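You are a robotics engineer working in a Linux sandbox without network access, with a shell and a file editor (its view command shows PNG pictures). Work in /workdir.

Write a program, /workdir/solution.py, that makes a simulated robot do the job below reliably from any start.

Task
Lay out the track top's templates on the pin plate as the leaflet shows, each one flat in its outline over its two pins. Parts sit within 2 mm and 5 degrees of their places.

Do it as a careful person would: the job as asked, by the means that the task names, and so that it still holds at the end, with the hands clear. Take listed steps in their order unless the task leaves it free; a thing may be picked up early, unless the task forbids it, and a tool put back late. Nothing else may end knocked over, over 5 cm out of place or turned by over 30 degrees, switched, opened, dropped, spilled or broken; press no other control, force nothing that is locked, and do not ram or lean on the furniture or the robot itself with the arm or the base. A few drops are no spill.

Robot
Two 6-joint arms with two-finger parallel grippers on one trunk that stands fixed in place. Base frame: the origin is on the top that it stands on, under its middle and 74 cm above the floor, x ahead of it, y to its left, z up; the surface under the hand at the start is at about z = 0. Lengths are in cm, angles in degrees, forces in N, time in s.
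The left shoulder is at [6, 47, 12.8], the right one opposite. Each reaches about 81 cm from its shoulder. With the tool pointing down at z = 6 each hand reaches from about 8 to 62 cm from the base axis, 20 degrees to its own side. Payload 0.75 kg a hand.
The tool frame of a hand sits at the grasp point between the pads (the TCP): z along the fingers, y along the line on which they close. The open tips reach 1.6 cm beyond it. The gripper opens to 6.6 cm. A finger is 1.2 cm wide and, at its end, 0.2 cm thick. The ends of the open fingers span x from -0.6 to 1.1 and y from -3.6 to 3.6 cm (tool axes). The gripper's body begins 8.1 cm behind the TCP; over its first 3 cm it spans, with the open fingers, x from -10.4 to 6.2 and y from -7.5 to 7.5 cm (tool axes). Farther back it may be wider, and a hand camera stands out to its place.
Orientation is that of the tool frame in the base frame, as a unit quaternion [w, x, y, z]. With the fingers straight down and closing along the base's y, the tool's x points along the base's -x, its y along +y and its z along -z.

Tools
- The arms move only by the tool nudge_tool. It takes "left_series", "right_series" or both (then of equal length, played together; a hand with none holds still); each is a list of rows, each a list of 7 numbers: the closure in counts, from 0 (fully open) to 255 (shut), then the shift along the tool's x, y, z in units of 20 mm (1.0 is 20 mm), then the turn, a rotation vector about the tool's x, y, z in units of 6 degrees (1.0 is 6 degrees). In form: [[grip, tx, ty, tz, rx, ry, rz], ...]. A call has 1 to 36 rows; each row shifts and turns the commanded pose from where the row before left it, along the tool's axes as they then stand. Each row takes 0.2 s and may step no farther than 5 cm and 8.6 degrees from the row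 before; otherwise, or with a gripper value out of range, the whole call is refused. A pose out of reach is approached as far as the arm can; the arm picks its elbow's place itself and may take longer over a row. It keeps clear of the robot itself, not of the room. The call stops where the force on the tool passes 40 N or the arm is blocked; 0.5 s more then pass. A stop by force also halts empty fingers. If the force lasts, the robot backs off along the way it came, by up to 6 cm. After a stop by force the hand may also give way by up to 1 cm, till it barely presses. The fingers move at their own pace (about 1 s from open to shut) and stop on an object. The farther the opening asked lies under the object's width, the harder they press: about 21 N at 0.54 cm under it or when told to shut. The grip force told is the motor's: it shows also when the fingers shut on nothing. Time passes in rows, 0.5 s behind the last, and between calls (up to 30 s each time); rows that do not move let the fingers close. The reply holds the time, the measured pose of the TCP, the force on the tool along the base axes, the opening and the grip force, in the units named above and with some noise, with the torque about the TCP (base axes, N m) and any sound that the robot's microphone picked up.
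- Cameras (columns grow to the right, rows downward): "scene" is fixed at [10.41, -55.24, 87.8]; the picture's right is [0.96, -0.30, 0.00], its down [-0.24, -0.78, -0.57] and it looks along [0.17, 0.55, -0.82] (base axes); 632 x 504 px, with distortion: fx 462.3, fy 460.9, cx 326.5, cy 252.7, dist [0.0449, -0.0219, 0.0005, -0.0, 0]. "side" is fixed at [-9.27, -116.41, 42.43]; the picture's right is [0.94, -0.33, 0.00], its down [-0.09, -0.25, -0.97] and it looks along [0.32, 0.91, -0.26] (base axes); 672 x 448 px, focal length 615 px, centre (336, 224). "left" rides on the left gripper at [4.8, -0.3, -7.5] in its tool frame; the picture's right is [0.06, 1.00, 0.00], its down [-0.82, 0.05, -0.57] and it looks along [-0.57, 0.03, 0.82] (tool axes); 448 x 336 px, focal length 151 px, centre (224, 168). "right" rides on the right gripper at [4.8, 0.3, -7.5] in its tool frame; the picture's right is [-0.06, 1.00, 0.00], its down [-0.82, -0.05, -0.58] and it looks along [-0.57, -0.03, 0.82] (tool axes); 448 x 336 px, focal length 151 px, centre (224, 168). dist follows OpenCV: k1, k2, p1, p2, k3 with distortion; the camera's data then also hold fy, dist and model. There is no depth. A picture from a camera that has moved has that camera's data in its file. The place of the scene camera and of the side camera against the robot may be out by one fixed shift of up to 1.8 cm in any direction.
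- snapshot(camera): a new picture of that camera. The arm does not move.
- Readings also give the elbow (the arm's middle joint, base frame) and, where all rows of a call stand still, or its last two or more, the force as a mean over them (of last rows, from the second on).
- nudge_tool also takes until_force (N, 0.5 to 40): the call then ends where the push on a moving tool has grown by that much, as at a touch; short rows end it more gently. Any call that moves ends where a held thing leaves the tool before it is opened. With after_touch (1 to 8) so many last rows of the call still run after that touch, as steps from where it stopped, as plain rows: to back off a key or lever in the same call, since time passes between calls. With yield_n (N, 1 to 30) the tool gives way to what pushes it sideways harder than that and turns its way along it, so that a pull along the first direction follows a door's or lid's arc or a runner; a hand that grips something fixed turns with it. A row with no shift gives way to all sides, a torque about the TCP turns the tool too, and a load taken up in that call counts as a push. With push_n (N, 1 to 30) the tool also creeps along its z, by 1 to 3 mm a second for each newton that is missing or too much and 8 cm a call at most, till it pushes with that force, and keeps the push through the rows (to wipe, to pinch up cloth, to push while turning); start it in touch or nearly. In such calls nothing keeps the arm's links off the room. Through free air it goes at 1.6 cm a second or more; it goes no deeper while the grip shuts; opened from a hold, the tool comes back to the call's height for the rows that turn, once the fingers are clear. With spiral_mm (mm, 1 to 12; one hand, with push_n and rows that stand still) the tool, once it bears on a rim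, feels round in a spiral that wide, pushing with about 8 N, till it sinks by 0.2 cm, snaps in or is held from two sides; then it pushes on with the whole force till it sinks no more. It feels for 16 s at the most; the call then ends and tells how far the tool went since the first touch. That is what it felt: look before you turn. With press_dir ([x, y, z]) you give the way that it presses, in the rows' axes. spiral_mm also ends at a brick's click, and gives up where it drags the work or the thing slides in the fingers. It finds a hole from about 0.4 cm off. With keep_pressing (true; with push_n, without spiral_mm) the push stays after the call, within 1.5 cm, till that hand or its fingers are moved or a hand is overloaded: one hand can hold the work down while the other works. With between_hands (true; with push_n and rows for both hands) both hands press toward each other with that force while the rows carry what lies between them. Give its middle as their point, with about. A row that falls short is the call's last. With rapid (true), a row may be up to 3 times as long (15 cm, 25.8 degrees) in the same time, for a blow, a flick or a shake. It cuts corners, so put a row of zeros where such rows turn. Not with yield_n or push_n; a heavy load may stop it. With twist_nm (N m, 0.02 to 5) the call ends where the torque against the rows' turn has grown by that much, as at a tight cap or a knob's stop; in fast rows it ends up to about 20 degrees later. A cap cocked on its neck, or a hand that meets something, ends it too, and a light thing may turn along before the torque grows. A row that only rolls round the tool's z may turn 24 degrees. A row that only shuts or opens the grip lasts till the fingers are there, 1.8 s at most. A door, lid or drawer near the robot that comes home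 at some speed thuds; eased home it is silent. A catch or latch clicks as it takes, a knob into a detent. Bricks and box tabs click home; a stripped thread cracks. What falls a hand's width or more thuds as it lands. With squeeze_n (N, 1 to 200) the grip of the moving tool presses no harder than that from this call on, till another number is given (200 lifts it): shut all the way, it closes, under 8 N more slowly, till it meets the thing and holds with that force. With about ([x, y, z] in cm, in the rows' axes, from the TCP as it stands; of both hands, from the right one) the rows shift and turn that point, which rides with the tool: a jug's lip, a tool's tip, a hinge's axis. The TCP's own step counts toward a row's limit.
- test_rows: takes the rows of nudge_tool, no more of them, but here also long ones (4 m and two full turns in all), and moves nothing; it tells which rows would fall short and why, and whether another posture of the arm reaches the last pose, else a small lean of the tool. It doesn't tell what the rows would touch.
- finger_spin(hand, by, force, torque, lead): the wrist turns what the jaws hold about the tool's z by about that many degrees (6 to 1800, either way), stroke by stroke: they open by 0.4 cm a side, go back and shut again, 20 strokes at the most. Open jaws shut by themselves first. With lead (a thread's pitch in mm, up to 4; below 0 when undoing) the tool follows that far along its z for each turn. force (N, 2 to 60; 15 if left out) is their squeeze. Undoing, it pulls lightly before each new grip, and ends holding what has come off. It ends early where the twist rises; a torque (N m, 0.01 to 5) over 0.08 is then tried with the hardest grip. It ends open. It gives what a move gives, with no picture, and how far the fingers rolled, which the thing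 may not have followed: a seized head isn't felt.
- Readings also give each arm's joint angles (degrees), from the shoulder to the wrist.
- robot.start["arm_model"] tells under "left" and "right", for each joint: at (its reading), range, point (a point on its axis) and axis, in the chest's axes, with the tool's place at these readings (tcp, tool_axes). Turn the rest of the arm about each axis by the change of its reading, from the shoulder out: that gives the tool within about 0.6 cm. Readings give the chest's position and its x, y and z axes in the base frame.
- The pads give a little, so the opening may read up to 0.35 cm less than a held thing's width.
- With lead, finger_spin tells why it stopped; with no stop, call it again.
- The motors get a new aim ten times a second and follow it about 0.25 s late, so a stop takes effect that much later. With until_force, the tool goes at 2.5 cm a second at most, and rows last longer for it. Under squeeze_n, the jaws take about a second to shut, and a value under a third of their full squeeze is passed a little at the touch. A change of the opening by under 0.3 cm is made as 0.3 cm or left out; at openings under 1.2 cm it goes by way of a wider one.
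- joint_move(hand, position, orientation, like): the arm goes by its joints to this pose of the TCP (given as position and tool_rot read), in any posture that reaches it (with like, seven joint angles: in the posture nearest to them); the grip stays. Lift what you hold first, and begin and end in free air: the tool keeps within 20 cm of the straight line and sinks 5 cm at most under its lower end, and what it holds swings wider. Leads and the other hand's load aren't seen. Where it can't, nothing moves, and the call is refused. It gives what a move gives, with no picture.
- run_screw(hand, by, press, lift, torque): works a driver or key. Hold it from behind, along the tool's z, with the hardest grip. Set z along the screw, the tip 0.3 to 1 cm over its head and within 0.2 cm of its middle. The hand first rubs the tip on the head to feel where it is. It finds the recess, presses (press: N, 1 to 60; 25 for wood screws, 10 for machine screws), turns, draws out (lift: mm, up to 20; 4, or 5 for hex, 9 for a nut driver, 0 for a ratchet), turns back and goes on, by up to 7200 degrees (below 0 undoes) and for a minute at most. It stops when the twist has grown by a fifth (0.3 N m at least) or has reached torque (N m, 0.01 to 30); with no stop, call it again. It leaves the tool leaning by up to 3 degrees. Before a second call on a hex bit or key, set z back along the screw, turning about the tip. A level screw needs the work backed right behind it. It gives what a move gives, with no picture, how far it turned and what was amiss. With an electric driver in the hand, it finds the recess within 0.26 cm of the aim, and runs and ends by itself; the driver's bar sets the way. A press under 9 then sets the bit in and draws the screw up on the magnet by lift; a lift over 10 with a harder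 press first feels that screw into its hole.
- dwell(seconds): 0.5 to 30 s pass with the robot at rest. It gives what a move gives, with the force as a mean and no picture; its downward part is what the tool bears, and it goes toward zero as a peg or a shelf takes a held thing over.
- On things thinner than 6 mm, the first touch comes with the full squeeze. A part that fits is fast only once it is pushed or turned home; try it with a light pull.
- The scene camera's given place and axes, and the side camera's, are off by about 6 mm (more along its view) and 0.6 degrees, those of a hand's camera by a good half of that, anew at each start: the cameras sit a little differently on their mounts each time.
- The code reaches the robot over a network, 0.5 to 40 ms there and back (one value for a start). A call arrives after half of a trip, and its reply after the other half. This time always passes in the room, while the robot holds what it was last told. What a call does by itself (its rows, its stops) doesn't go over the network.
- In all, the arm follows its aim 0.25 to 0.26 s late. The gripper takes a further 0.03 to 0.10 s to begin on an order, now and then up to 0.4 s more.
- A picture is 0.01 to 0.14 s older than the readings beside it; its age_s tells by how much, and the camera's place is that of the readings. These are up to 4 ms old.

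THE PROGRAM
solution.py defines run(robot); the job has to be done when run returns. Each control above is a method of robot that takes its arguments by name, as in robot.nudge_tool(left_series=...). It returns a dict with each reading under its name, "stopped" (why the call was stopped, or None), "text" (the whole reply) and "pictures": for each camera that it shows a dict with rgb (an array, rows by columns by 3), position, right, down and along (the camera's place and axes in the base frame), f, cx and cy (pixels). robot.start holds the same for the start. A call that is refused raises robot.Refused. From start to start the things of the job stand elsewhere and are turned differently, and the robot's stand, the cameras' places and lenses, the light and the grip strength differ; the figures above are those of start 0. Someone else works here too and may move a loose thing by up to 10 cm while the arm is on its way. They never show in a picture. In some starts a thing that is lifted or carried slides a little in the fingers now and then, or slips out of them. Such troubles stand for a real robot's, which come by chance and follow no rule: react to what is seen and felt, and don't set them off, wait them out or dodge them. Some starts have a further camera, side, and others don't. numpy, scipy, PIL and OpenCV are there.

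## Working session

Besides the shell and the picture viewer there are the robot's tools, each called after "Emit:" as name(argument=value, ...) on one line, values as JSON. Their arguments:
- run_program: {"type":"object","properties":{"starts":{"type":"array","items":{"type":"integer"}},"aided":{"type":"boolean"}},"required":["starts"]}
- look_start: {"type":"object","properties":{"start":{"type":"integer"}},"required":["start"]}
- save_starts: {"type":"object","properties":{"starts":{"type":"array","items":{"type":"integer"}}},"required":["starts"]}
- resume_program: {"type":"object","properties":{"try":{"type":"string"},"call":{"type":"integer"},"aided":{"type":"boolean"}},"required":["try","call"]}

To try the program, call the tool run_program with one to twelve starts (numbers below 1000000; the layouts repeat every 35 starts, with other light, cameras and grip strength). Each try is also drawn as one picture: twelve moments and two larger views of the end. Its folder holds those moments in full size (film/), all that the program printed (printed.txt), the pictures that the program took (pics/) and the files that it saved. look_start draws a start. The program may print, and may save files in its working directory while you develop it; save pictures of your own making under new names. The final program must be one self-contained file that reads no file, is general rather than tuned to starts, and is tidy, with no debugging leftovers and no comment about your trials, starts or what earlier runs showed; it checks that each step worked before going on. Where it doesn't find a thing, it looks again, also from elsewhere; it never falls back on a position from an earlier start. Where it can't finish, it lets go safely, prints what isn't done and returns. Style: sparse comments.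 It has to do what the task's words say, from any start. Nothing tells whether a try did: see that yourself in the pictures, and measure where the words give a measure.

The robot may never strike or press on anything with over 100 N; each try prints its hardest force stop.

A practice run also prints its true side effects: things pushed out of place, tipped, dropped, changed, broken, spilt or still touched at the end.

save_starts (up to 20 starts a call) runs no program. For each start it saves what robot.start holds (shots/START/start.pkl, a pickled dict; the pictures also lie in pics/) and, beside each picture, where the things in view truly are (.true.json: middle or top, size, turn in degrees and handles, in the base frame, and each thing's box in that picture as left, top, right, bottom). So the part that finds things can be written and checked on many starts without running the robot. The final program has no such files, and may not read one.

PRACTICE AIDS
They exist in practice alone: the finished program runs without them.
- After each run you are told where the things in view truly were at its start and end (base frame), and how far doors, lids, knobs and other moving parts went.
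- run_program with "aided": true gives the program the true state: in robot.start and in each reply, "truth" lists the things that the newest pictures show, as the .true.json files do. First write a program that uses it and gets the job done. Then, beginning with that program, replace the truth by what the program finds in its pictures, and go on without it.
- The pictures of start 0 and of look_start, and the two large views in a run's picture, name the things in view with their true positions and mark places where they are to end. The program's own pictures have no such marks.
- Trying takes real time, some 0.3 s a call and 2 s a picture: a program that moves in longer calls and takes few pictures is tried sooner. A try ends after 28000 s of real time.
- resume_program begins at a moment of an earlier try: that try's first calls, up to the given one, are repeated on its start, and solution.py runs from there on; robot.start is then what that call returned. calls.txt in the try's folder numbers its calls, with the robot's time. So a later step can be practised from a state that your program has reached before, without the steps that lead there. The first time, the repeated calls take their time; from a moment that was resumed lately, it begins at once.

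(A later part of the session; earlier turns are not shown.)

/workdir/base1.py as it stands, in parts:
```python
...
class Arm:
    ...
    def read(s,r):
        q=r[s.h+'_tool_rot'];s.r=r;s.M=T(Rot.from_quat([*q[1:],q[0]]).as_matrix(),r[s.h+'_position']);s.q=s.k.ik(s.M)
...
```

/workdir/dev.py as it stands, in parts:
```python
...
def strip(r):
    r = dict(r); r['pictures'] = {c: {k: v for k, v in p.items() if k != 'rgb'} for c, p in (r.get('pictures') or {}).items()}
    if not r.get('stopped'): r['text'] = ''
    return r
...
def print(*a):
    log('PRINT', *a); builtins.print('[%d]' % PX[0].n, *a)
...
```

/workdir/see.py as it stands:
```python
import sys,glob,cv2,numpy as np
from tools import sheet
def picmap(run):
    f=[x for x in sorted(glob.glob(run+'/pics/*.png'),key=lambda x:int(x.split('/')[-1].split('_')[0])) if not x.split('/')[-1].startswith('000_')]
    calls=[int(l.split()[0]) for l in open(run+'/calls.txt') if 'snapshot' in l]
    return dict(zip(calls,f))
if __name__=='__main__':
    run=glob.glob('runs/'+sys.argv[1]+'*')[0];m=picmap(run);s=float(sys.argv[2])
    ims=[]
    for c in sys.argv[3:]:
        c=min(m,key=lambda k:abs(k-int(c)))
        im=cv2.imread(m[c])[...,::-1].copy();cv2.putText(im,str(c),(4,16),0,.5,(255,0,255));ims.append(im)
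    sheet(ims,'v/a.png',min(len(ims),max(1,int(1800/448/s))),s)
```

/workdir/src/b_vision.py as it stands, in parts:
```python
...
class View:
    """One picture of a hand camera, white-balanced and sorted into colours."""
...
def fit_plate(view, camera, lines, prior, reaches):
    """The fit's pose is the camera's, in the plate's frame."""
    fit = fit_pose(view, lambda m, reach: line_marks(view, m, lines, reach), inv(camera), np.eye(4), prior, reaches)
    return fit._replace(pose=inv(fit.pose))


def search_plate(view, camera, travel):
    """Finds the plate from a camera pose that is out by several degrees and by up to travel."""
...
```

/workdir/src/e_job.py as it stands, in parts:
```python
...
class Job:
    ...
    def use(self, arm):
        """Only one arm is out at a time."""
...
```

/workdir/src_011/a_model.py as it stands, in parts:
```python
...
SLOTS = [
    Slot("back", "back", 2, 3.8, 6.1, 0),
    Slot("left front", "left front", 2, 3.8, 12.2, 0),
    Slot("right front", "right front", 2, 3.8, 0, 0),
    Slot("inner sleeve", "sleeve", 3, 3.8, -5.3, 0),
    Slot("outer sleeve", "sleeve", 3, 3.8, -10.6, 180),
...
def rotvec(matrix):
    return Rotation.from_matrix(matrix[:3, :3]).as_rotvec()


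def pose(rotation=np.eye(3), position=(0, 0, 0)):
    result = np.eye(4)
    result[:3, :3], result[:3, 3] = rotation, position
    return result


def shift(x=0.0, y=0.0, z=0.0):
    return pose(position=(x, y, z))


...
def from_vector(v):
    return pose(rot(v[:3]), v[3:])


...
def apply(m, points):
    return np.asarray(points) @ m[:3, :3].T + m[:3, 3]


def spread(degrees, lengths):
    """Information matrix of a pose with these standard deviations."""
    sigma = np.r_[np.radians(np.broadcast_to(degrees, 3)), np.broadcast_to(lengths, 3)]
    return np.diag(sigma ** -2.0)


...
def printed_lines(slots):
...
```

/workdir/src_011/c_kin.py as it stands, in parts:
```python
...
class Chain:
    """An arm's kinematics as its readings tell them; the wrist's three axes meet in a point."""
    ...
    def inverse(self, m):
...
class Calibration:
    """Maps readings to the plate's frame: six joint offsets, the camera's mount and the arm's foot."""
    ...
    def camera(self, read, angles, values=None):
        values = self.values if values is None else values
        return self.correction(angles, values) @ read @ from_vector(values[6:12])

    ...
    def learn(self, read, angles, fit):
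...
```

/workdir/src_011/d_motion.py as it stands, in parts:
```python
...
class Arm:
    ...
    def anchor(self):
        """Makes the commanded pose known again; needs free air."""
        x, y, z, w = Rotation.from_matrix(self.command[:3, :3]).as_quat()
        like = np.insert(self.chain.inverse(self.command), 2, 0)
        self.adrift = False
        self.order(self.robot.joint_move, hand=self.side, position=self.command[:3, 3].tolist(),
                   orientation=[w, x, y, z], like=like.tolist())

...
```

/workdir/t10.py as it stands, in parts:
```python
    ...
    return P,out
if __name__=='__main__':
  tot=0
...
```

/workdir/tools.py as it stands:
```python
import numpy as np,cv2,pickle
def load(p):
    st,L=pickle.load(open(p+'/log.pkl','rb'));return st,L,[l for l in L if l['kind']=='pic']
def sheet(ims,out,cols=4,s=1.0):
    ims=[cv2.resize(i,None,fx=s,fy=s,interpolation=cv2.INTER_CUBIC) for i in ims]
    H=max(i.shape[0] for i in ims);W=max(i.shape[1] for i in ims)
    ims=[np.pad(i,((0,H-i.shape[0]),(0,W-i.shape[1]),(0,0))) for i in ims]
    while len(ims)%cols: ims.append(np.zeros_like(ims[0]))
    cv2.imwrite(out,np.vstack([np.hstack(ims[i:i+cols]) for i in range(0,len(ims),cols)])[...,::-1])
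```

View /workdir/v/a.png

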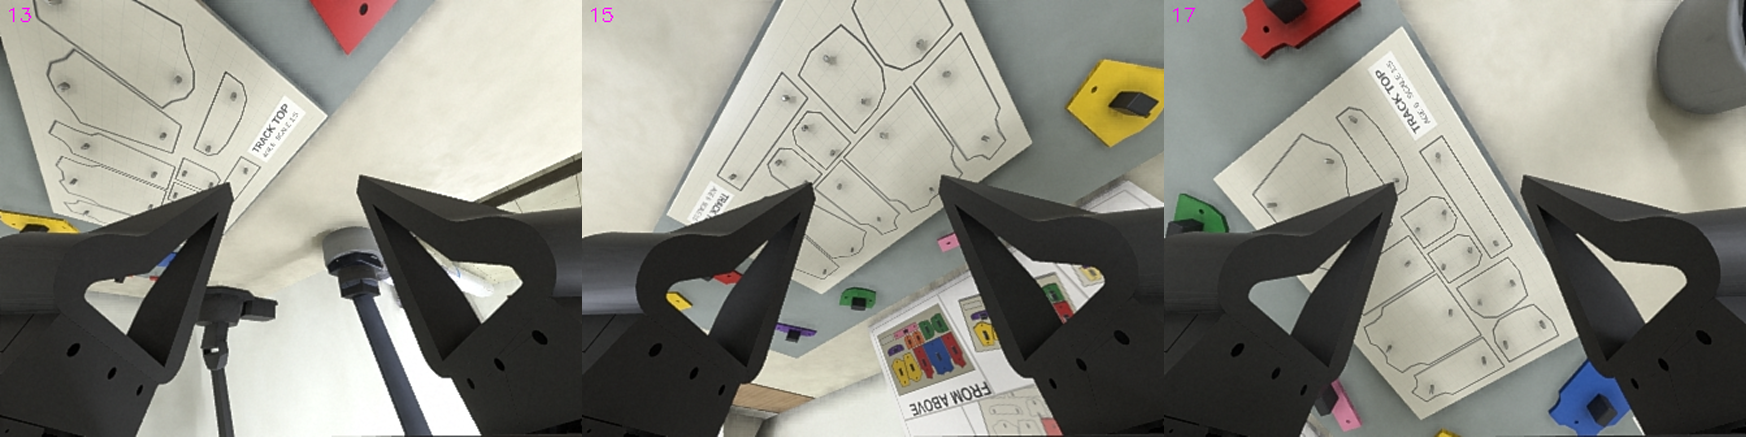

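```bash
cd /workdir && cat > t20.py <<'E'
from lib import *
import sys
R=pickle.load(open(glob.glob('runs/'+sys.argv[1])[0]+'/rec.pkl','rb'))
side=sys.argv[2]
ch=Chain(R[0][2]['arm_model'][side],np.array(R[0][2]['chest position']))
for i in range(int(sys.argv[3]),int(sys.argv[4])):
    n,k,r=R[i]
    p=r['pictures'].get(side)
    if n=='snapshot': print(i,'   snap',np.array(p['position']),np.array(p['along']),p.get('age_s'), [k for k in r if k not in('pictures','text','truth')]);continue
    w,*xyz=r[side+'_tool_rot'];m=pose(Rotation.from_quat([*xyz,w]).as_matrix(),r[side+'_position'])
    print(i,n,len(k.get(side+'_series',[])) if k else '',r['t'],m[:3,3],'q',np.array(r[side+'_joint angles']),'F',r[side+'_force'],'cam',apply(m,[4.8,.3,-7.5]))
print(ch.limits)
E
python3 t20.py 012_start17 right 10 20;python3 t20.py 012_start19 right 12 18; grep learn runs/012_*/log.txt | awk '{print}' | python3 -c "
import sys,re,numpy as np,collections
c=collections.Counter()
for l in sys.stdin:
    k=(l.split('/')[1],l.split()[3]);c[k]+=1
    v=np.array(re.findall(r'\[([^\[\]]*)\]\s*$',l)[0].split(),float)
    if c[k]>4 and np.linalg.norm(v)>.2: print(c[k],l.strip())"
```

```text
10 nudge_tool 13 14.6 [32.89 -3.87 11.46] q [  60.2   34.4    0.    61.    -5.5   87.3 -121. ] F [3.4, 7.7, 0.0] cam [37.24 -3.35 19.22]
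11    snap [37.22 -3.33 19.17] [-0.53 -0.06 -0.85] 0.048 ['stopped', 'taken']
12 nudge_tool 8 16.9 [ 24.65 -14.33  12.35] q [ 53.7   5.9   0.  103.9  13.3  70.3 -84.7] F [2.6, 4.9, 0.5] cam [ 28.95 -18.94  18.65]
13    snap [ 28.93 -18.9   18.6 ] [-0.5   0.54 -0.68] 0.055 ['stopped', 'taken']
14 nudge_tool 25 22.6 [31.53  3.74  9.81] q [ 64.9  60.8   0.   14.9  -4.9 108.3 103.7] F [-1.0, -1.9, -0.4] cam [27.73  7.77 16.79]
15    snap [27.71  7.81 16.68] [ 0.45 -0.48 -0.75] 0.044 ['stopped', 'taken']
16 nudge_tool 15 26.7 [25.37 -2.15  9.74] q [ 67.2  55.9   0.   28.8  -1.6 122.7   6.9] F [-2.9, -7.0, -1.3] cam [24.03 -2.42 18.54]
17    snap [24.07 -2.38 18.51] [ 0.17  0.06 -0.98] 0.027 ['stopped', 'taken']
18 nudge_tool 10 29.7 [22.86 -5.71 14.73] q [70.1 20.8  0.  77.1 -5.3 86.1 68.2] F [3.2, 7.3, 1.8] cam [17.58 -4.9  21.86]
19    snap [17.6  -4.9  21.82] [ 0.63 -0.09 -0.78] 0.03 ['stopped', 'taken']
[[-175.  175.]
 [-104.   70.]
 [   2.  178.]
 [-175.  175.]
 [-105.  126.]
 [-175.  175.]]
12 nudge_tool 8 17.6 [ 24.03 -13.31  13.11] q [ 52.7   4.    0.  106.   19.4  66.7 -83.8] F [3.4, 4.2, 1.6] cam [ 28.15 -18.87  18.72]
13    snap [ 28.1  -18.86  18.65] [-0.48  0.65 -0.59] 0.029 ['stopped', 'taken']
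14 nudge_tool 25 23.3 [30.8   4.59 10.56] q [ 64.   52.9   0.   28.8   0.8  98.2 104.2] F [-5.8, -10.6, -2.6] cam [27.41  7.85 18.13]
15    snap [27.36  7.83 18.07] [ 0.41 -0.39 -0.83] 0.04 ['stopped', 'taken']
16 nudge_tool 15 27.0 [24.75 -1.28 11.47] q [ 66.4  53.3   0.   29.3   3.7 120.9   8.2] F [-4.1, -7.8, -1.0] cam [23.85 -2.33 20.27]
17    snap [23.85 -2.38 20.23] [ 0.12  0.16 -0.98] 0.046 ['stopped', 'taken']
[[-175.  175.]
 [-104.   70.]
 [   2.  178.]
 [-175.  175.]
 [-105.  126.]
 [-175.  175.]]
5 runs/012_start16/log.txt:[13 17s] learn right 299 0.95 [-0.02  0.29 -0.17]
5 runs/012_start16/log.txt:[34 55s] learn left 404 1.00 [-0.07 -0.31 -0.21]
6 runs/012_start17/log.txt:[15 23s] learn right 436 0.96 [0.3  0.53 2.17]
7 runs/012_start17/log.txt:[17 27s] learn right 465 1.00 [-0.19 -0.06 -0.85]
8 runs/012_start17/log.txt:[19 30s] learn right 385 0.95 [-0.31  0.53  0.02]
```

```bash
cd /workdir && cat > t21.py <<'E'
from lib import *
from see import picmap
import sys
run=glob.glob('runs/'+sys.argv[1])[0];R=pickle.load(open(run+'/rec.pkl','rb'));side=sys.argv[2]
ch=Chain(R[0][2]['arm_model'][side],np.array(R[0][2]['chest position']));pm=picmap(run)
print('crank',np.degrees(ch.crank),ch.upper,ch.fore,ch.hand)
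cal=Calibration(ch,(-30,0,0));L=printed_lines(SLOTS);n=0
for i in range(int(sys.argv[3]),int(sys.argv[4])):
    if R[i][0]!='snapshot' or side not in R[i][2]['pictures']: continue
    r=R[i-1][2];w,*xyz=r[side+'_tool_rot'];m=pose(Rotation.from_quat([*xyz,w]).as_matrix(),r[side+'_position']);q=ch.inverse(m)
    v=View(dict(R[i][2]['pictures'][side],rgb=cv2.imread(pm[i])[...,::-1]));cam=cal.camera(v.read,q)
    f=fit_plate(v,cam,L,spread(1,.5),(4,3,2,1.5,1.5)) if n>2 else None
    if f is None or f.share<.7: f=search_plate(v,cam,5 if n else 13)
    d=f.pose@inv(shift(-31,-.5,0)@v.read)
    print(i,q.round(1),np.array(r[side+'_joint angles'])[[1,3]],f.inliers,'%.2f'%f.share,'surp',(f.pose-cam)[:3,3],np.degrees(rotvec(f.pose@inv(cam))).round(1),'raw',f.pose[:3,3]+(31,.5,0)-v.read[:3,3],np.degrees(rotvec(d)).round(1))
    cal.learn(v.read,q,f);n+=1;print('     ',cal.values[:6],cal.values[12:])
E
python3 t21.py 012_start17 right 0 22
```

```text
crank 11.211413134126834 30.586394033949155 29.999348326774765 19.97200813600167
5 [58.3 25.5 62.6 10.2 98.5 59.4] [25.5 62.5] 423 0.93 surp [-1.46 -0.8   1.07] [ 5.1  2.6 -1.8] raw [-0.46 -0.3   1.07] [ 5.1  2.6 -1.8]
      [-2.65 -0.4  -0.27  4.77 -1.92 -1.12] [-32.76  -0.63   0.01]
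7 [57.6 27.1 73.4 -4.4 82.4 55.9] [27.1 73.4] 448 1.00 surp [-0.09  0.12 -0.06] [ 0.2  0.  -0.1] raw [-0.66 -0.11  0.76] [ 5.   2.6 -2.3]
      [-1.62 -0.1  -0.24  5.22 -2.23 -0.12] [-31.97  -1.26  -0.01]
9 [ 69.3  45.3  43.4  -5.4  94.2 -22. ] [45.4 43.3] 378 0.98 surp [0.32 0.22 0.02] [ 0.1  0.  -0.1] raw [-0.26 -0.4   0.18] [ 4.7  4.  -1.4]
      [-1.76 -0.21 -0.21  5.27 -2.14 -0.26] [-31.99  -0.92  -0.02]
11 [  60.2   34.4   61.    -5.5   87.3 -121. ] [34.4 61. ] 474 0.99 surp [ 0.03  0.08 -0.02] [ 0.  -0.  -0.1] raw [-0.13 -0.19  0.2 ] [ 4.8  3.6 -2. ]
      [-1.58 -0.15 -0.26  5.27 -2.17 -0.06] [-31.85  -0.99  -0.02]
13 [ 53.7   5.9 104.   13.3  70.2 -84.8] [  5.9 103.9] 317 0.94 surp [ 0.04  0.09 -0.02] [ 0.  -0.1  0.3] raw [-0.29 -0.06  0.28] [ 5.2  2.5 -3.6]
      [-1.57 -0.11 -0.62  5.23 -1.87 -0.07] [-31.87  -1.01  -0.06]
15 [ 64.9  60.5  15.5  -5.  107.9 103.7] [60.8 14.9] 436 0.96 surp [0.3  0.53 2.17] [ 3.4 -1.4 -0.5] raw [-0.22  0.26  3.15] [ 7.7  1.7 -0.5]
      [ 0.72 -4.36  3.42  5.22 -2.55  2.32] [-29.3   -0.7   -0.17]
17 [ 67.2  55.6  29.4  -1.6 122.3   6.9] [55.9 28.8] 465 1.00 surp [-0.19 -0.06 -0.85] [-0.2  0.7 -0.3] raw [-0.17 -0.58  0.29] [ 4.9  3.7 -1.4]
      [ 0.23 -3.43  2.67  5.23 -2.75  1.87] [-29.89  -0.84  -0.13]
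19 [70.2 20.8 77.2 -5.3 86.  68.3] [20.8 77.1] 385 0.95 surp [-0.31  0.53  0.02] [-1.4 -0.2  0.1] raw [-0.79 -0.06  0.81] [ 4.3  3.5 -2. ]
      [-0.35 -3.07  2.33  5.17 -2.6   1.28] [-30.42  -0.64  -0.16]
21 [52.9 21.2 75.4 -5.3 86.3  6.5] [21.2 75.3] 323 0.97 surp [-0.   -0.12 -0.01] [-0.5 -0.  -0. ] raw [-0.61 -0.35  0.31] [ 5.6  2.3 -2. ]
      [-0.51 -3.07  2.35  5.12 -2.6   1.13] [-30.55  -0.57  -0.17]
```

```bash
cd /workdir && sed -n '/\[34[5-9] /,/\[37[0-9] /p' runs/012_start8/log.txt | cut -c1-150 | head -12; echo; sed -n '/\[40[0-9] /,/\[55[0-9] /p' runs/012_start8/log.txt | cut -c1-130 | head -70; echo; sed -n '/\[42[0-9] /,/\[45[0-9] /p' runs/012_start16/log.txt | cut -c1-150 | head -8; python3 - <<'E'
import pickle
for r,a,b,s in(('012_start8',351,361,'right'),('012_start16',424,435,'right')):
    R=pickle.load(open('/workdir/runs/'+r+'/rec.pkl','rb'))
    for i in range(a,b):
        n,k,x=R[i]
        if n!='snapshot':
            s=[q for q in k if 'series' in q][0][:-7]
            print(i,s,x[s+'_position'],x[s+'_gripper_width'],x[s+'_force'])
E
```

```text
[347 395s] is_laid first pocket True [ 0.02  0.03 -0.05] [ 0.2 -0.1  0.3] 77 0.94 r 0.82 0.62
[347 395s] plan hem band [16.4  -9.02  0.77] yaw 100.8 tilt 3.1 83 -> 0.31 right gyaw 0 lean -10 hem band
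[360 412s] PRINT the fingers missed the hem band
[360 412s] RECOVER right 2.08 [16.15 -9.28  2.56] yaw -79.1 tilt 9.0
[363 415s] plan hem band [16.3  -8.99  0.87] yaw 100.9 tilt 0.6 111 -> 0.13 right gyaw 180 lean 0 hem band
[374 428s] picked width 1.07 [ 0.07 -0.02  0.15]

[400 449s]   meas slid 0.03 0.4 fit 46 0.87 0.76
[402 456s]   aim 3.7 at [-0.12  0.06  3.51] [ 0.4 -1.8  0.2] miss 0.14 slid 0.06 2.2 fit 46 0.87 0.75
[404 456s]   aim 2.2 at [-0.05  0.01  2.22] [0.1 0.  0.2] miss 0.06 slid 0.02 0.0 fit 50 0.93 0.82
[406 457s]   aim 1.6 at [ 0.26 -0.07  1.74] [-0.1 -0.3  0.3] miss 0.27 slid 0.01 0.1 fit 50 0.93 0.83
[408 458s]   aim 1.2 at [-0.19  0.06  1.04] [-0.2  0.3 -0.1] miss 0.20 slid 0.02 0.1 fit 43 0.90 0.79
[410 459s]   aim 1.2 at [-0.26  0.21  0.95] [ 0.2  2.9 -0.4] miss 0.34 slid 0.11 2.5 fit 50 0.96 0.83
[412 460s]   aim 1.2 at [ 0.07 -0.12  1.57] [-0.6 -0.5 -0.2] miss 0.15 slid 0.08 0.6 fit 47 0.92 0.81
[414 460s]   aim 1.2 at [ 0.08 -0.07  1.54] [-0.5 -0.6  0.3] miss 0.11 slid 0.02 0.1 fit 50 0.94 0.83
[416 461s]   aim 1.2 at [-0.25  0.15  0.95] [0.5 0.7 0. ] miss 0.29 slid 0.05 0.1 fit 48 0.96 0.84
[418 462s]   aim 1.2 at [-0.12  0.1   0.95] [ 0.5  0.4 -0.2] miss 0.16 slid 0.03 0.1 fit 46 0.96 0.84
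[420 463s]   aim 1.2 at [-0.    0.02  1.04] [ 0.3  0.2 -0.1] miss 0.03 slid 0.03 0.0 fit 47 0.98 0.87
[426 467s]   aim 3.2 at [ 0.36 -0.21  3.32] [-0.6 -0.6  0.1] miss 0.41 slid 0.08 0.8 fit 41 0.80 0.68
[428 468s]   aim 2.2 at [ 0.04 -0.04  2.53] [-0.4 -0.4  0.1] miss 0.06 slid 0.01 0.0 fit 47 0.85 0.71
[430 469s]   aim 1.6 at [-0.14  0.04  1.12] [ 0.1  0.8 -0.1] miss 0.15 slid 0.08 0.7 fit 46 0.96 0.85
[432 470s]   aim 1.2 at [-0.09  0.09  0.99] [ 0.1  0.5 -0.1] miss 0.13 slid 0.02 0.0 fit 43 0.93 0.84
[434 470s]   aim 1.2 at [-0.08  0.1   0.89] [0.4 0.3 0.1] miss 0.13 slid 0.01 0.0 fit 46 1.00 0.90
[436 471s]   aim 1.2 at [-0.13  0.03  0.91] [0.4 0.5 0.1] miss 0.14 slid 0.03 0.1 fit 45 0.98 0.87
[438 472s]   aim 1.2 at [ 0.02 -0.08  1.33] [-0.1 -0.2 -0.1] miss 0.09 slid 0.04 0.1 fit 44 0.90 0.80
[444 476s]   aim 3.2 at [ 0.21 -0.15  3.16] [-1.  -1.2  0.6] miss 0.28 slid 0.05 0.5 fit 43 0.83 0.71
[446 477s]   aim 2.2 at [ 0.02 -0.1   2.32] [ 0.  -0.1 -0.1] miss 0.10 slid 0.03 0.1 fit 42 0.81 0.69
[448 478s]   aim 1.6 at [ 0.03 -0.13  1.63] [ 0.2  0.1 -0.3] miss 0.14 slid 0.00 0.1 fit 47 0.87 0.77
[450 479s]   aim 1.2 at [-0.17  0.1   0.95] [ 0.3  0.3 -0.2] miss 0.20 slid 0.03 0.1 fit 38 0.83 0.74
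[452 480s]   aim 1.2 at [-0.07  0.23  0.9 ] [0.  0.4 0.2] miss 0.25 slid 0.03 0.1 fit 42 0.88 0.76
[454 480s]   aim 1.2 at [-0.18  0.12  0.91] [0.2 0.5 0.2] miss 0.23 slid 0.02 0.1 fit 42 0.86 0.77
[456 481s]   aim 1.2 at [-0.14  0.08  0.95] [0.1 0.5 0. ] miss 0.16 slid 0.01 0.1 fit 42 0.88 0.78
[458 482s]   aim 1.2 at [0.05 0.01 1.11] [ 0.   0.1 -0.1] miss 0.05 slid 0.03 0.1 fit 41 0.82 0.73
[464 486s]   aim 3.2 at [ 0.23 -0.22  3.12] [-0.4 -1.6  0.5] miss 0.34 slid 0.02 0.5 fit 40 0.77 0.67
[466 487s]   aim 2.2 at [0.02 0.03 2.13] [0.3 0.1 0. ] miss 0.03 slid 0.01 0.0 fit 42 0.84 0.74
[468 488s]   aim 1.6 at [ 0.07 -0.    1.71] [-0.1  0.1  0.1] miss 0.07 slid 0.01 0.1 fit 49 0.91 0.81
[470 488s]   aim 1.2 at [-0.19  0.1   1.  ] [-0.1  0.2  0. ] miss 0.21 slid 0.03 0.1 fit 43 0.90 0.80
[472 489s]   aim 1.2 at [-0.22  0.13  0.88] [ 0.1  0.7 -0.1] miss 0.26 slid 0.00 0.1 fit 45 0.90 0.80
[474 490s]   aim 1.2 at [-0.11  0.09  0.94] [0.4 0.3 0. ] miss 0.14 slid 0.02 0.1 fit 42 0.91 0.82
[476 491s]   aim 1.2 at [-0.05 -0.03  1.02] [0.4 0.1 0.1] miss 0.06 slid 0.02 0.1 fit 40 0.89 0.80
[481 495s] PRINT the collar does not go onto its pins
[481 495s] RECOVER right 1.07 [-2.74 -8.89  7.45] yaw -90.8 tilt 2.5
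[490 503s] plan collar [-12.9 -10.    0. ] yaw 90.0 tilt 0.0 inf -> 0.19 right gyaw 180 lean 10 collar
[500 516s] picked width 1.07 [ 0.04 -0.05  0.08]
[501 516s]   meas slid 0.12 0.7 fit 50 0.96 0.82
[503 518s]   aim 3.7 at [-0.08  0.19  3.32] [0.2 3.1 0.5] miss 0.23 slid 0.19 3.0 fit 49 0.92 0.81
[505 518s]   aim 2.2 at [-0.14  0.02  1.86] [0.3 0.8 0.4] miss 0.14 slid 0.03 0.1 fit 51 0.94 0.84
[507 519s]   aim 1.6 at [-0.09  0.04  1.54] [-0.4 -2.4 -0. ] miss 0.10 slid 0.16 2.4 fit 50 0.98 0.88
[509 520s]   aim 1.2 at [ 0.09 -0.14  1.52] [-0.4 -0.7 -0.3] miss 0.18 slid 0.03 0.1 fit 48 1.00 0.89
[511 521s]   aim 1.2 at [-0.01 -0.02  1.34] [ 0.   0.2 -0.2] miss 0.03 slid 0.03 0.0 fit 45 0.98 0.89
[517 525s]   aim 3.2 at [ 0.25 -0.12  2.81] [-0.5 -0.1  1. ] miss 0.30 slid 0.44 1.2 fit 51 0.93 0.81 [-0.01  0.03 -0.44] [0.3 1.1
[519 526s]   aim 2.2 at [-0.03  0.05  2.32] [-0.2  0.  -0.1] miss 0.06 slid 0.02 0.1 fit 53 0.96 0.84
[521 527s]   aim 1.6 at [-0.1  -0.    1.62] [-0.1 -0.1  0.1] miss 0.10 slid 0.02 0.1 fit 53 0.96 0.86
[523 528s]   aim 1.2 at [-0.07  0.07  0.95] [ 0.5  0.3 -0.3] miss 0.11 slid 0.01 0.0 fit 42 0.93 0.85
[525 528s]   aim 1.2 at [-0.1   0.04  0.88] [ 0.4  0.4 -0.2] miss 0.12 slid 0.01 0.0 fit 41 0.91 0.83
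[527 529s]   aim 1.2 at [-0.08 -0.08  0.85] [0.2 0.3 0.1] miss 0.12 slid 0.02 0.0 fit 40 0.91 0.83
[529 530s]   aim 1.2 at [ 0.02 -0.01  1.41] [-0.2 -0.3  0.1] miss 0.02 slid 0.02 0.1 fit 50 0.94 0.86
[532 532s] seated [ 0.13  0.03 -0.06] F [0.9, 0.1, 6.6]
[536 535s] is_laid collar True [ 0.09 -0.01  0.05] [ 0.1 -1.3 -0.2] 108 0.97 r 0.85 0.42
[537 535s] is_laid outer sleeve True [ 0.01 -0.04 -0.02] [-2.3 -0.4  1.3] 57 0.70 r 0.63 0.28
[538 535s] is_laid collar True [ 0.1  -0.    0.06] [ 0.1 -1.7 -0.1] 106 0.95 r 0.83 0.44
[539 535s] is_laid inner sleeve True [-0.09  0.07  0.14] [0.  0.6 0.5] 99 0.91 r 0.83 0.25
[540 535s] is_laid second pocket True [0.01 0.05 0.12] [-2.1 -0.6 -0.5] 75 0.84 r 0.68 0.50
[541 535s] is_laid hem band True [0.01 0.05 0.02] [-2.5 -1.3 -0.5] 80 0.91 r 0.83 0.83
[542 535s] is_laid right front True [-0.14 -0.04  0.14] [-1.9  0.6  0.4] 60 0.97 r 0.89 0.46
[543 535s] is_laid first pocket False [ 0.1   0.   -0.01] [ 0.  -0.   0.4] 10 0.71 r 0.62 0.46
[545 539s] is_laid first pocket True [-0.    0.03  0.04] [-0.5  1.  -0.4] 75 0.89 r 0.75 0.59
[546 539s] is_laid back False [-0.15 -0.1   0.27] [0.4 1.9 0.4] 115 0.93 r 0.85 0.51
[549 550s] is_laid back True [-0.   -0.02  0.13] [ 0.   2.2 -0. ] 160 0.98 r 0.95 0.44
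[550 550s] is_laid right hood True [0.1  0.   0.11] [ 0.6 -2.3  0.4] 55 0.89 r 0.84 0.40

[421 440s] seated [-0.05 -0.08 -0.03] F [-0.9, -0.6, 4.6]
[425 442s] is_laid hem band True [ 0.02 -0.01 -0.  ] [0.8 0.5 0.2] 145 0.97 r 0.89 0.89
[425 442s] plan collar [ 14.85 -25.42   1.01] yaw 109.0 tilt 2.3 63 -> 0.00 right gyaw 0 lean 0 collar
[434 457s] PRINT the fingers missed the collar
[434 457s] RECOVER right 2.19 [ 14.78 -25.32   2.87] yaw -70.8 tilt 0.4
[437 460s] plan collar [ 14.93 -25.     0.82] yaw 109.8 tilt 1.2 85 -> 0.00 right gyaw 180 lean 0 collar
[447 472s] picked width 1.08 [-0.07 -0.02  0.08]
[448 472s]   meas slid 0.12 0.2 fit 53 0.96 0.82
351 right [47.17, -8.2, 5.9] 3.3 [7.4, 6.5, 0.4]
353 right [47.15, -8.26, 4.82] 2.5 [7.7, 6.0, -0.6]
354 right [47.2, -8.25, 4.52] 2.5 [-0.6, -0.4, 1.6]
355 right [47.08, -8.37, 2.92] 2.5 [1.1, 0.5, 1.8]
356 right [47.07, -8.43, 2.83] 2.5 [-1.1, -0.9, -1.1]
357 right [47.34, -8.2, 4.31] 2.5 [4.5, 4.2, -1.3]
358 right [47.27, -8.25, 4.29] 2.5 [-2.1, -1.4, 0.0]
359 right [47.06, -8.43, 2.87] 2.5 [-6.4, -4.1, -0.3]
360 right [47.07, -8.42, 2.85] 2.08 [-2.4, -2.0, -0.2]
424 left [24.49, -0.54, 8.0] 6.55 [0.0, 0.3, -3.4]
426 left [29.13, 44.53, 19.91] 6.55 [4.1, -1.2, 0.9]
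427 right [45.16, -25.14, 8.31] 6.55 [-4.6, -2.9, 0.5]
429 right [45.67, -24.71, 5.37] 3.36 [-3.9, -2.2, 1.1]
431 right [45.82, -24.81, 4.09] 2.55 [0.3, 0.4, 3.3]
432 right [45.57, -24.95, 3.29] 2.55 [0.4, 0.4, 1.9]
433 right [45.58, -24.99, 2.98] 2.55 [0.5, 0.5, 1.4]
434 right [45.63, -25.02, 2.9] 2.19 [0.8, 2.4, 1.4]
```

```bash
cd /workdir && cat > fr.py <<'E'
from lib import *
def moves(run):
    R=pickle.load(open(run+'/rec.pkl','rb'));out=[];ch={};cmd={};q={};qc={};t=0;w={}
    def rd(r,s):
        w,*xyz=r[s+'_tool_rot'];return pose(Rotation.from_quat([*xyz,w]).as_matrix(),r[s+'_position'])
    for s in('left','right'):
        ch[s]=Chain(R[0][2]['arm_model'][s],np.array(R[0][2]['chest position']));cmd[s]=None;q[s]=ch[s].inverse(rd(R[0][2],s));w[s]=6.6;qc[s]=q[s]
    for i,(n,k,r) in enumerate(R[1:],1):
        if n=='snapshot' or isinstance(r,str): continue
        if n=='joint_move':
            s=k['hand'];ww,*xyz=k['orientation'];cmd[s]=pose(Rotation.from_quat([*xyz,ww]).as_matrix(),k['position']);rows=[]
        else:
            s=[x for x in k if 'series' in x][0][:-7];rows=k[s+'_series']
            if cmd[s] is not None:
                for row in rows: cmd[s]=cmd[s]@from_vector(np.r_[np.radians(np.array(row[4:])*6),np.array(row[1:4])*2])
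        m=rd(r,s);qn=ch[s].inverse(m)
        if r['stopped']: cmd[s]=None
        if cmd[s] is not None:
            c=ch[s].inverse(cmd[s])
            out.append(dict(i=i,side=s,q0=q[s],q=qn,c0=qc[s],c=c,rows=len(rows),dt=r['t']-t,w0=w[s],w=r[s+'_gripper_width'],grip=rows[0][0] if rows else None,ff=r[s+'_finger_force'],still=bool(rows) and not np.any(np.array(rows)[:,1:]),m=m,F=r[s+'_force'],rad=norm(m[:2,3]-ch[s].points[0][:2])));qc[s]=c
        q[s]=qn;t=r['t'];w[s]=r[s+'_gripper_width']
    return out
if __name__=='__main__':
    allg=[]
    for run in sorted(glob.glob('runs/012*')):
        M=moves(run)
        allg+=[(round(m['dt'],2),m['w0'],m['w'],m['ff']) for m in M if m['still'] and m['grip']==255]
        for s in('left','right'):
            line=''
            for j in range(6):
                for sg in(1,-1):
                    e=[(m['c']-m['q'])[j]+(.04*(m['rad']-40) if j==1 and sg<0 else 0) for m in M if m['side']==s and m['rows'] and sg*(m['q']-m['q0'])[j]>.15 and m['rows']<4 and m['m'][2,3]>5.3]
                    line+='%5.2f~%.2f '%(np.median(e),np.subtract(*np.percentile(e,[84,16]))/2) if len(e)>3 else '     -     '
                line+='|'
            print(run[14:].ljust(3),s[0],line)
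    g=np.array(allg);print(np.percentile(g[:,0],[0,5,50,95,100]),g[g[:,2]>1.2],np.percentile(g[:,3],[0,2,50,100]))
E
python3 fr.py
```

```text
10  l  0.22~0.10 -0.09~0.14 |-0.30~0.30 -2.19~0.37 | 0.30~0.55 -1.12~0.58 | 0.01~0.11 -0.39~0.17 | 0.53~0.35 -0.25~0.45 | 0.09~0.26 -0.08~0.24 |
10  r  0.12~0.16      -     |-0.09~0.11 -2.44~0.18 | 0.06~0.46 -1.04~0.40 | 0.16~0.11  0.03~0.13 | 0.71~0.34  0.16~0.29 | 0.06~0.09 -0.38~0.28 |
12  l  0.05~0.16 -0.26~0.09 |-0.22~0.25 -2.26~0.24 | 0.06~0.36 -0.61~0.33 | 0.18~0.20  0.11~0.20 | 0.19~0.27 -0.30~0.27 | 0.03~0.14 -0.08~0.24 |
12  r  0.01~0.14 -0.18~0.05 |-0.15~0.13 -2.13~0.22 |-0.10~0.23 -0.90~0.32 | 0.06~0.11 -0.09~0.17 | 0.38~0.29 -0.14~0.21 |-0.06~0.22 -0.23~0.21 |
14  l  0.23~0.13  0.00~0.14 | 0.02~0.24 -2.00~0.18 |-0.14~0.40 -1.22~0.39 | 0.11~0.17 -0.04~0.18 | 0.34~0.36 -0.22~0.34 | 0.08~0.18 -0.16~0.18 |
14  r  0.17~0.11      -     |-0.32~0.10 -2.00~0.23 | 0.01~0.25 -0.91~0.30 | 0.11~0.21 -0.15~0.29 | 0.52~0.28 -0.14~0.27 | 0.10~0.20  0.04~0.17 |
15  l  0.15~0.17 -0.03~0.10 |-0.35~0.32 -2.29~0.19 | 0.32~0.44 -0.45~0.42 |-0.07~0.21 -0.44~0.26 | 0.08~0.50 -0.44~0.31 | 0.42~0.07  0.03~0.30 |
15  r  0.19~0.09  0.07~0.13 |-0.27~0.27 -2.23~0.20 | 0.35~0.33 -0.55~0.33 |-0.01~0.21 -0.05~0.17 |-0.04~0.20 -0.61~0.34 | 0.17~0.21 -0.13~0.27 |
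16  l  0.11~0.04 -0.24~0.13 |-0.31~0.31 -2.31~0.19 |-0.10~0.32 -0.74~0.28 | 0.10~0.12 -0.05~0.19 | 0.24~0.25 -0.25~0.30 |-0.11~0.18 -0.39~0.13 |
16  r  0.10~0.13 -0.27~0.08 | 0.04~0.19 -2.10~0.16 |-0.31~0.33 -0.99~0.27 | 0.04~0.12 -0.18~0.14 | 0.45~0.16 -0.10~0.16 | 0.02~0.22 -0.24~0.17 |
17  l      -          -     |     -          -     |     -          -     |     -          -     |     -          -     |     -      0.17~0.10 |
17  r      -          -     |     -          -     |     -          -     |     -     -0.13~0.16 |     -          -     | 0.27~0.18      -     |
19  l  0.11~0.13 -0.27~0.08 |-0.10~0.18 -2.01~0.31 | 0.07~0.39 -0.92~0.26 | 0.14~0.18  0.06~0.14 | 0.41~0.24 -0.38~0.33 | 0.12~0.15 -0.21~0.22 |
19  r  0.14~0.13 -0.20~0.06 | 0.02~0.19 -1.95~0.23 |-0.04~0.24 -1.15~0.33 | 0.26~0.09 -0.10~0.19 | 0.48~0.22 -0.22~0.24 |-0.06~0.20 -0.07~0.20 |
20  l -0.06~0.08 -0.16~0.16 |-0.32~0.24 -2.33~0.26 | 0.35~0.48 -0.54~0.29 | 0.08~0.13 -0.15~0.24 | 0.20~0.27 -0.43~0.31 |-0.08~0.27 -0.33~0.24 |
20  r      -     -0.21~0.26 |-0.33~0.22 -2.11~0.31 | 0.12~0.24 -1.01~0.42 | 0.19~0.20  0.02~0.12 | 0.48~0.25 -0.29~0.21 |-0.05~0.30 -0.26~0.27 |
21  l  0.37~0.20 -0.03~0.16 |-0.22~0.23 -1.89~0.21 | 0.26~0.40 -0.92~0.39 | 0.22~0.21 -0.08~0.15 | 0.16~0.27 -0.41~0.42 | 0.30~0.25 -0.02~0.19 |
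21  r -0.02~0.18 -0.21~0.19 |-0.00~0.17 -1.98~0.23 |-0.28~0.38 -0.99~0.23 | 0.31~0.19  0.12~0.14 | 0.36~0.26 -0.05~0.25 |-0.06~0.12 -0.15~0.37 |
22  l  0.26~0.10 -0.03~0.08 |-0.13~0.25 -2.16~0.24 | 0.29~0.29 -0.87~0.24 | 0.06~0.16 -0.01~0.17 | 0.21~0.31 -0.33~0.25 | 0.23~0.25 -0.11~0.17 |
22  r      -     -0.11~0.06 |-0.01~0.19 -2.13~0.16 | 0.07~0.17 -0.80~0.22 | 0.04~0.06 -0.31~0.08 | 0.27~0.16 -0.19~0.15 | 0.31~0.19 -0.05~0.10 |
67  l  0.11~0.11 -0.25~0.10 |-0.35~0.13 -2.44~0.19 | 0.28~0.24 -0.80~0.29 |-0.01~0.13 -0.25~0.09 | 0.45~0.28 -0.08~0.31 | 0.14~0.16 -0.17~0.12 |
67  r  0.26~0.07 -0.00~0.06 |-0.13~0.20 -2.11~0.23 | 0.28~0.40 -1.01~0.23 | 0.11~0.17 -0.13~0.13 | 0.39~0.19 -0.39~0.34 | 0.19~0.18 -0.05~0.16 |
8   l  0.13~0.08 -0.14~0.09 |-0.27~0.20 -2.02~0.12 | 0.11~0.29 -1.03~0.24 |-0.03~0.17 -0.10~0.17 | 0.46~0.22 -0.08~0.33 | 0.12~0.25  0.07~0.18 |
8   r  0.14~0.08 -0.21~0.11 |-0.12~0.17 -2.01~0.16 | 0.05~0.19 -0.73~0.21 | 0.10~0.22 -0.05~0.16 |-0.01~0.24 -0.40~0.19 | 0.18~0.25 -0.06~0.25 |
[0.9 0.9 1.1 1.2 1.5] [[ 1.1   3.51  2.07 33.5 ]
 [ 1.1   3.57  2.11 24.2 ]
 [ 0.9   3.56  2.08 33.3 ]
 [ 0.9   3.5   2.09 27.1 ]
 [ 0.9   2.99  1.5  27.6 ]
 [ 1.    2.55  2.19 27.9 ]
 [ 1.1   3.51  2.08 33.1 ]
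 [ 1.2   3.54  2.08 33.2 ]
 [ 0.9   3.51  2.07 33.8 ]
 [ 0.9   3.59  2.07 33.3 ]
 [ 1.3   3.51  2.07 32.8 ]
 [ 1.2   3.58  2.08 32.6 ]
 [ 1.1   2.5   2.08 32.7 ]] [19.4 19.7 31.2 33.9]
```

```bash
cd /workdir && cat > t22.py <<'E'
from fr import *
import matplotlib; matplotlib.use('Agg')
E
python3 -c "import matplotlib" 2>&1 | tail -1
cat > t22.py <<'E'
from fr import *
rows=[[] for _ in range(6)]
for run in sorted(glob.glob('runs/01[12]*')):
    if 'start17' in run: continue
    M=moves(run)
    for s in('left','right'):
        A=[m for m in M if m['side']==s]
        for a,b in zip(A,A[1:]):
            if not(b['rows']==1 and not b['still'] and b['m'][2,3]>5.6 and a['m'][2,3]>5.6 and norm(b['m'][:3,3]-a['m'][:3,3])<1.5): continue
            for j in range(6):
                rows[j].append(((a['q']-a['q0'])[j],(b['c']-a['c'])[j],(b['q']-a['q'])[j],(a['c']-a['q'])[j],(b['c']-b['q'])[j],b['rad']))
im=np.full((800,1800,3),255,np.uint8)
for j in range(6):
    r=np.array(rows[j])
    for k,sg in enumerate((1,-1)):
        x=r[sg*r[:,0]>.12];sc=(150,50,70,150,100,150)[j];ox,oy=150+300*j,200+400*k
        cv2.line(im,(ox-150,oy),(ox+150,oy),(200,200,200));cv2.line(im,(ox,oy-190),(ox,oy+190),(200,200,200));cv2.line(im,(ox-150,oy+150),(ox+150,oy-150),(200,200,255))
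        for p in x:
            if abs(p[1]*sc)<150 and abs(p[2]*sc)<190: cv2.circle(im,(int(ox+p[1]*sc),int(oy-p[2]*sc)),1,(0,0,0),-1)
        cv2.putText(im,'j%d prev %+d half=%.1f'%(j,sg,150/sc),(ox-140,oy-180),0,.5,(255,0,0))
        y=x[sg*x[:,1]>.1]
        print(j,sg,len(y),'same dir resid mean %.2f sd %.2f'%((y[:,2]-y[:,1]).mean(),(y[:,2]-y[:,1]).std()))
cv2.imwrite('v/a.png',im)
E
python3 t22.py
```

```text
ModuleNotFoundError: No module named 'matplotlib'
0 1 29 same dir resid mean 0.04 sd 0.14
0 -1 29 same dir resid mean -0.05 sd 0.11
1 1 283 same dir resid mean 0.05 sd 0.28
1 -1 14 same dir resid mean -0.10 sd 0.31
2 1 262 same dir resid mean 0.02 sd 0.30
2 -1 23 same dir resid mean 0.07 sd 0.46
3 1 90 same dir resid mean -0.05 sd 0.22
3 -1 46 same dir resid mean 0.06 sd 0.27
4 1 24 same dir resid mean -0.02 sd 0.36
4 -1 306 same dir resid mean 0.03 sd 0.31
5 1 69 same dir resid mean 0.03 sd 0.28
5 -1 89 same dir resid mean -0.11 sd 0.24
```

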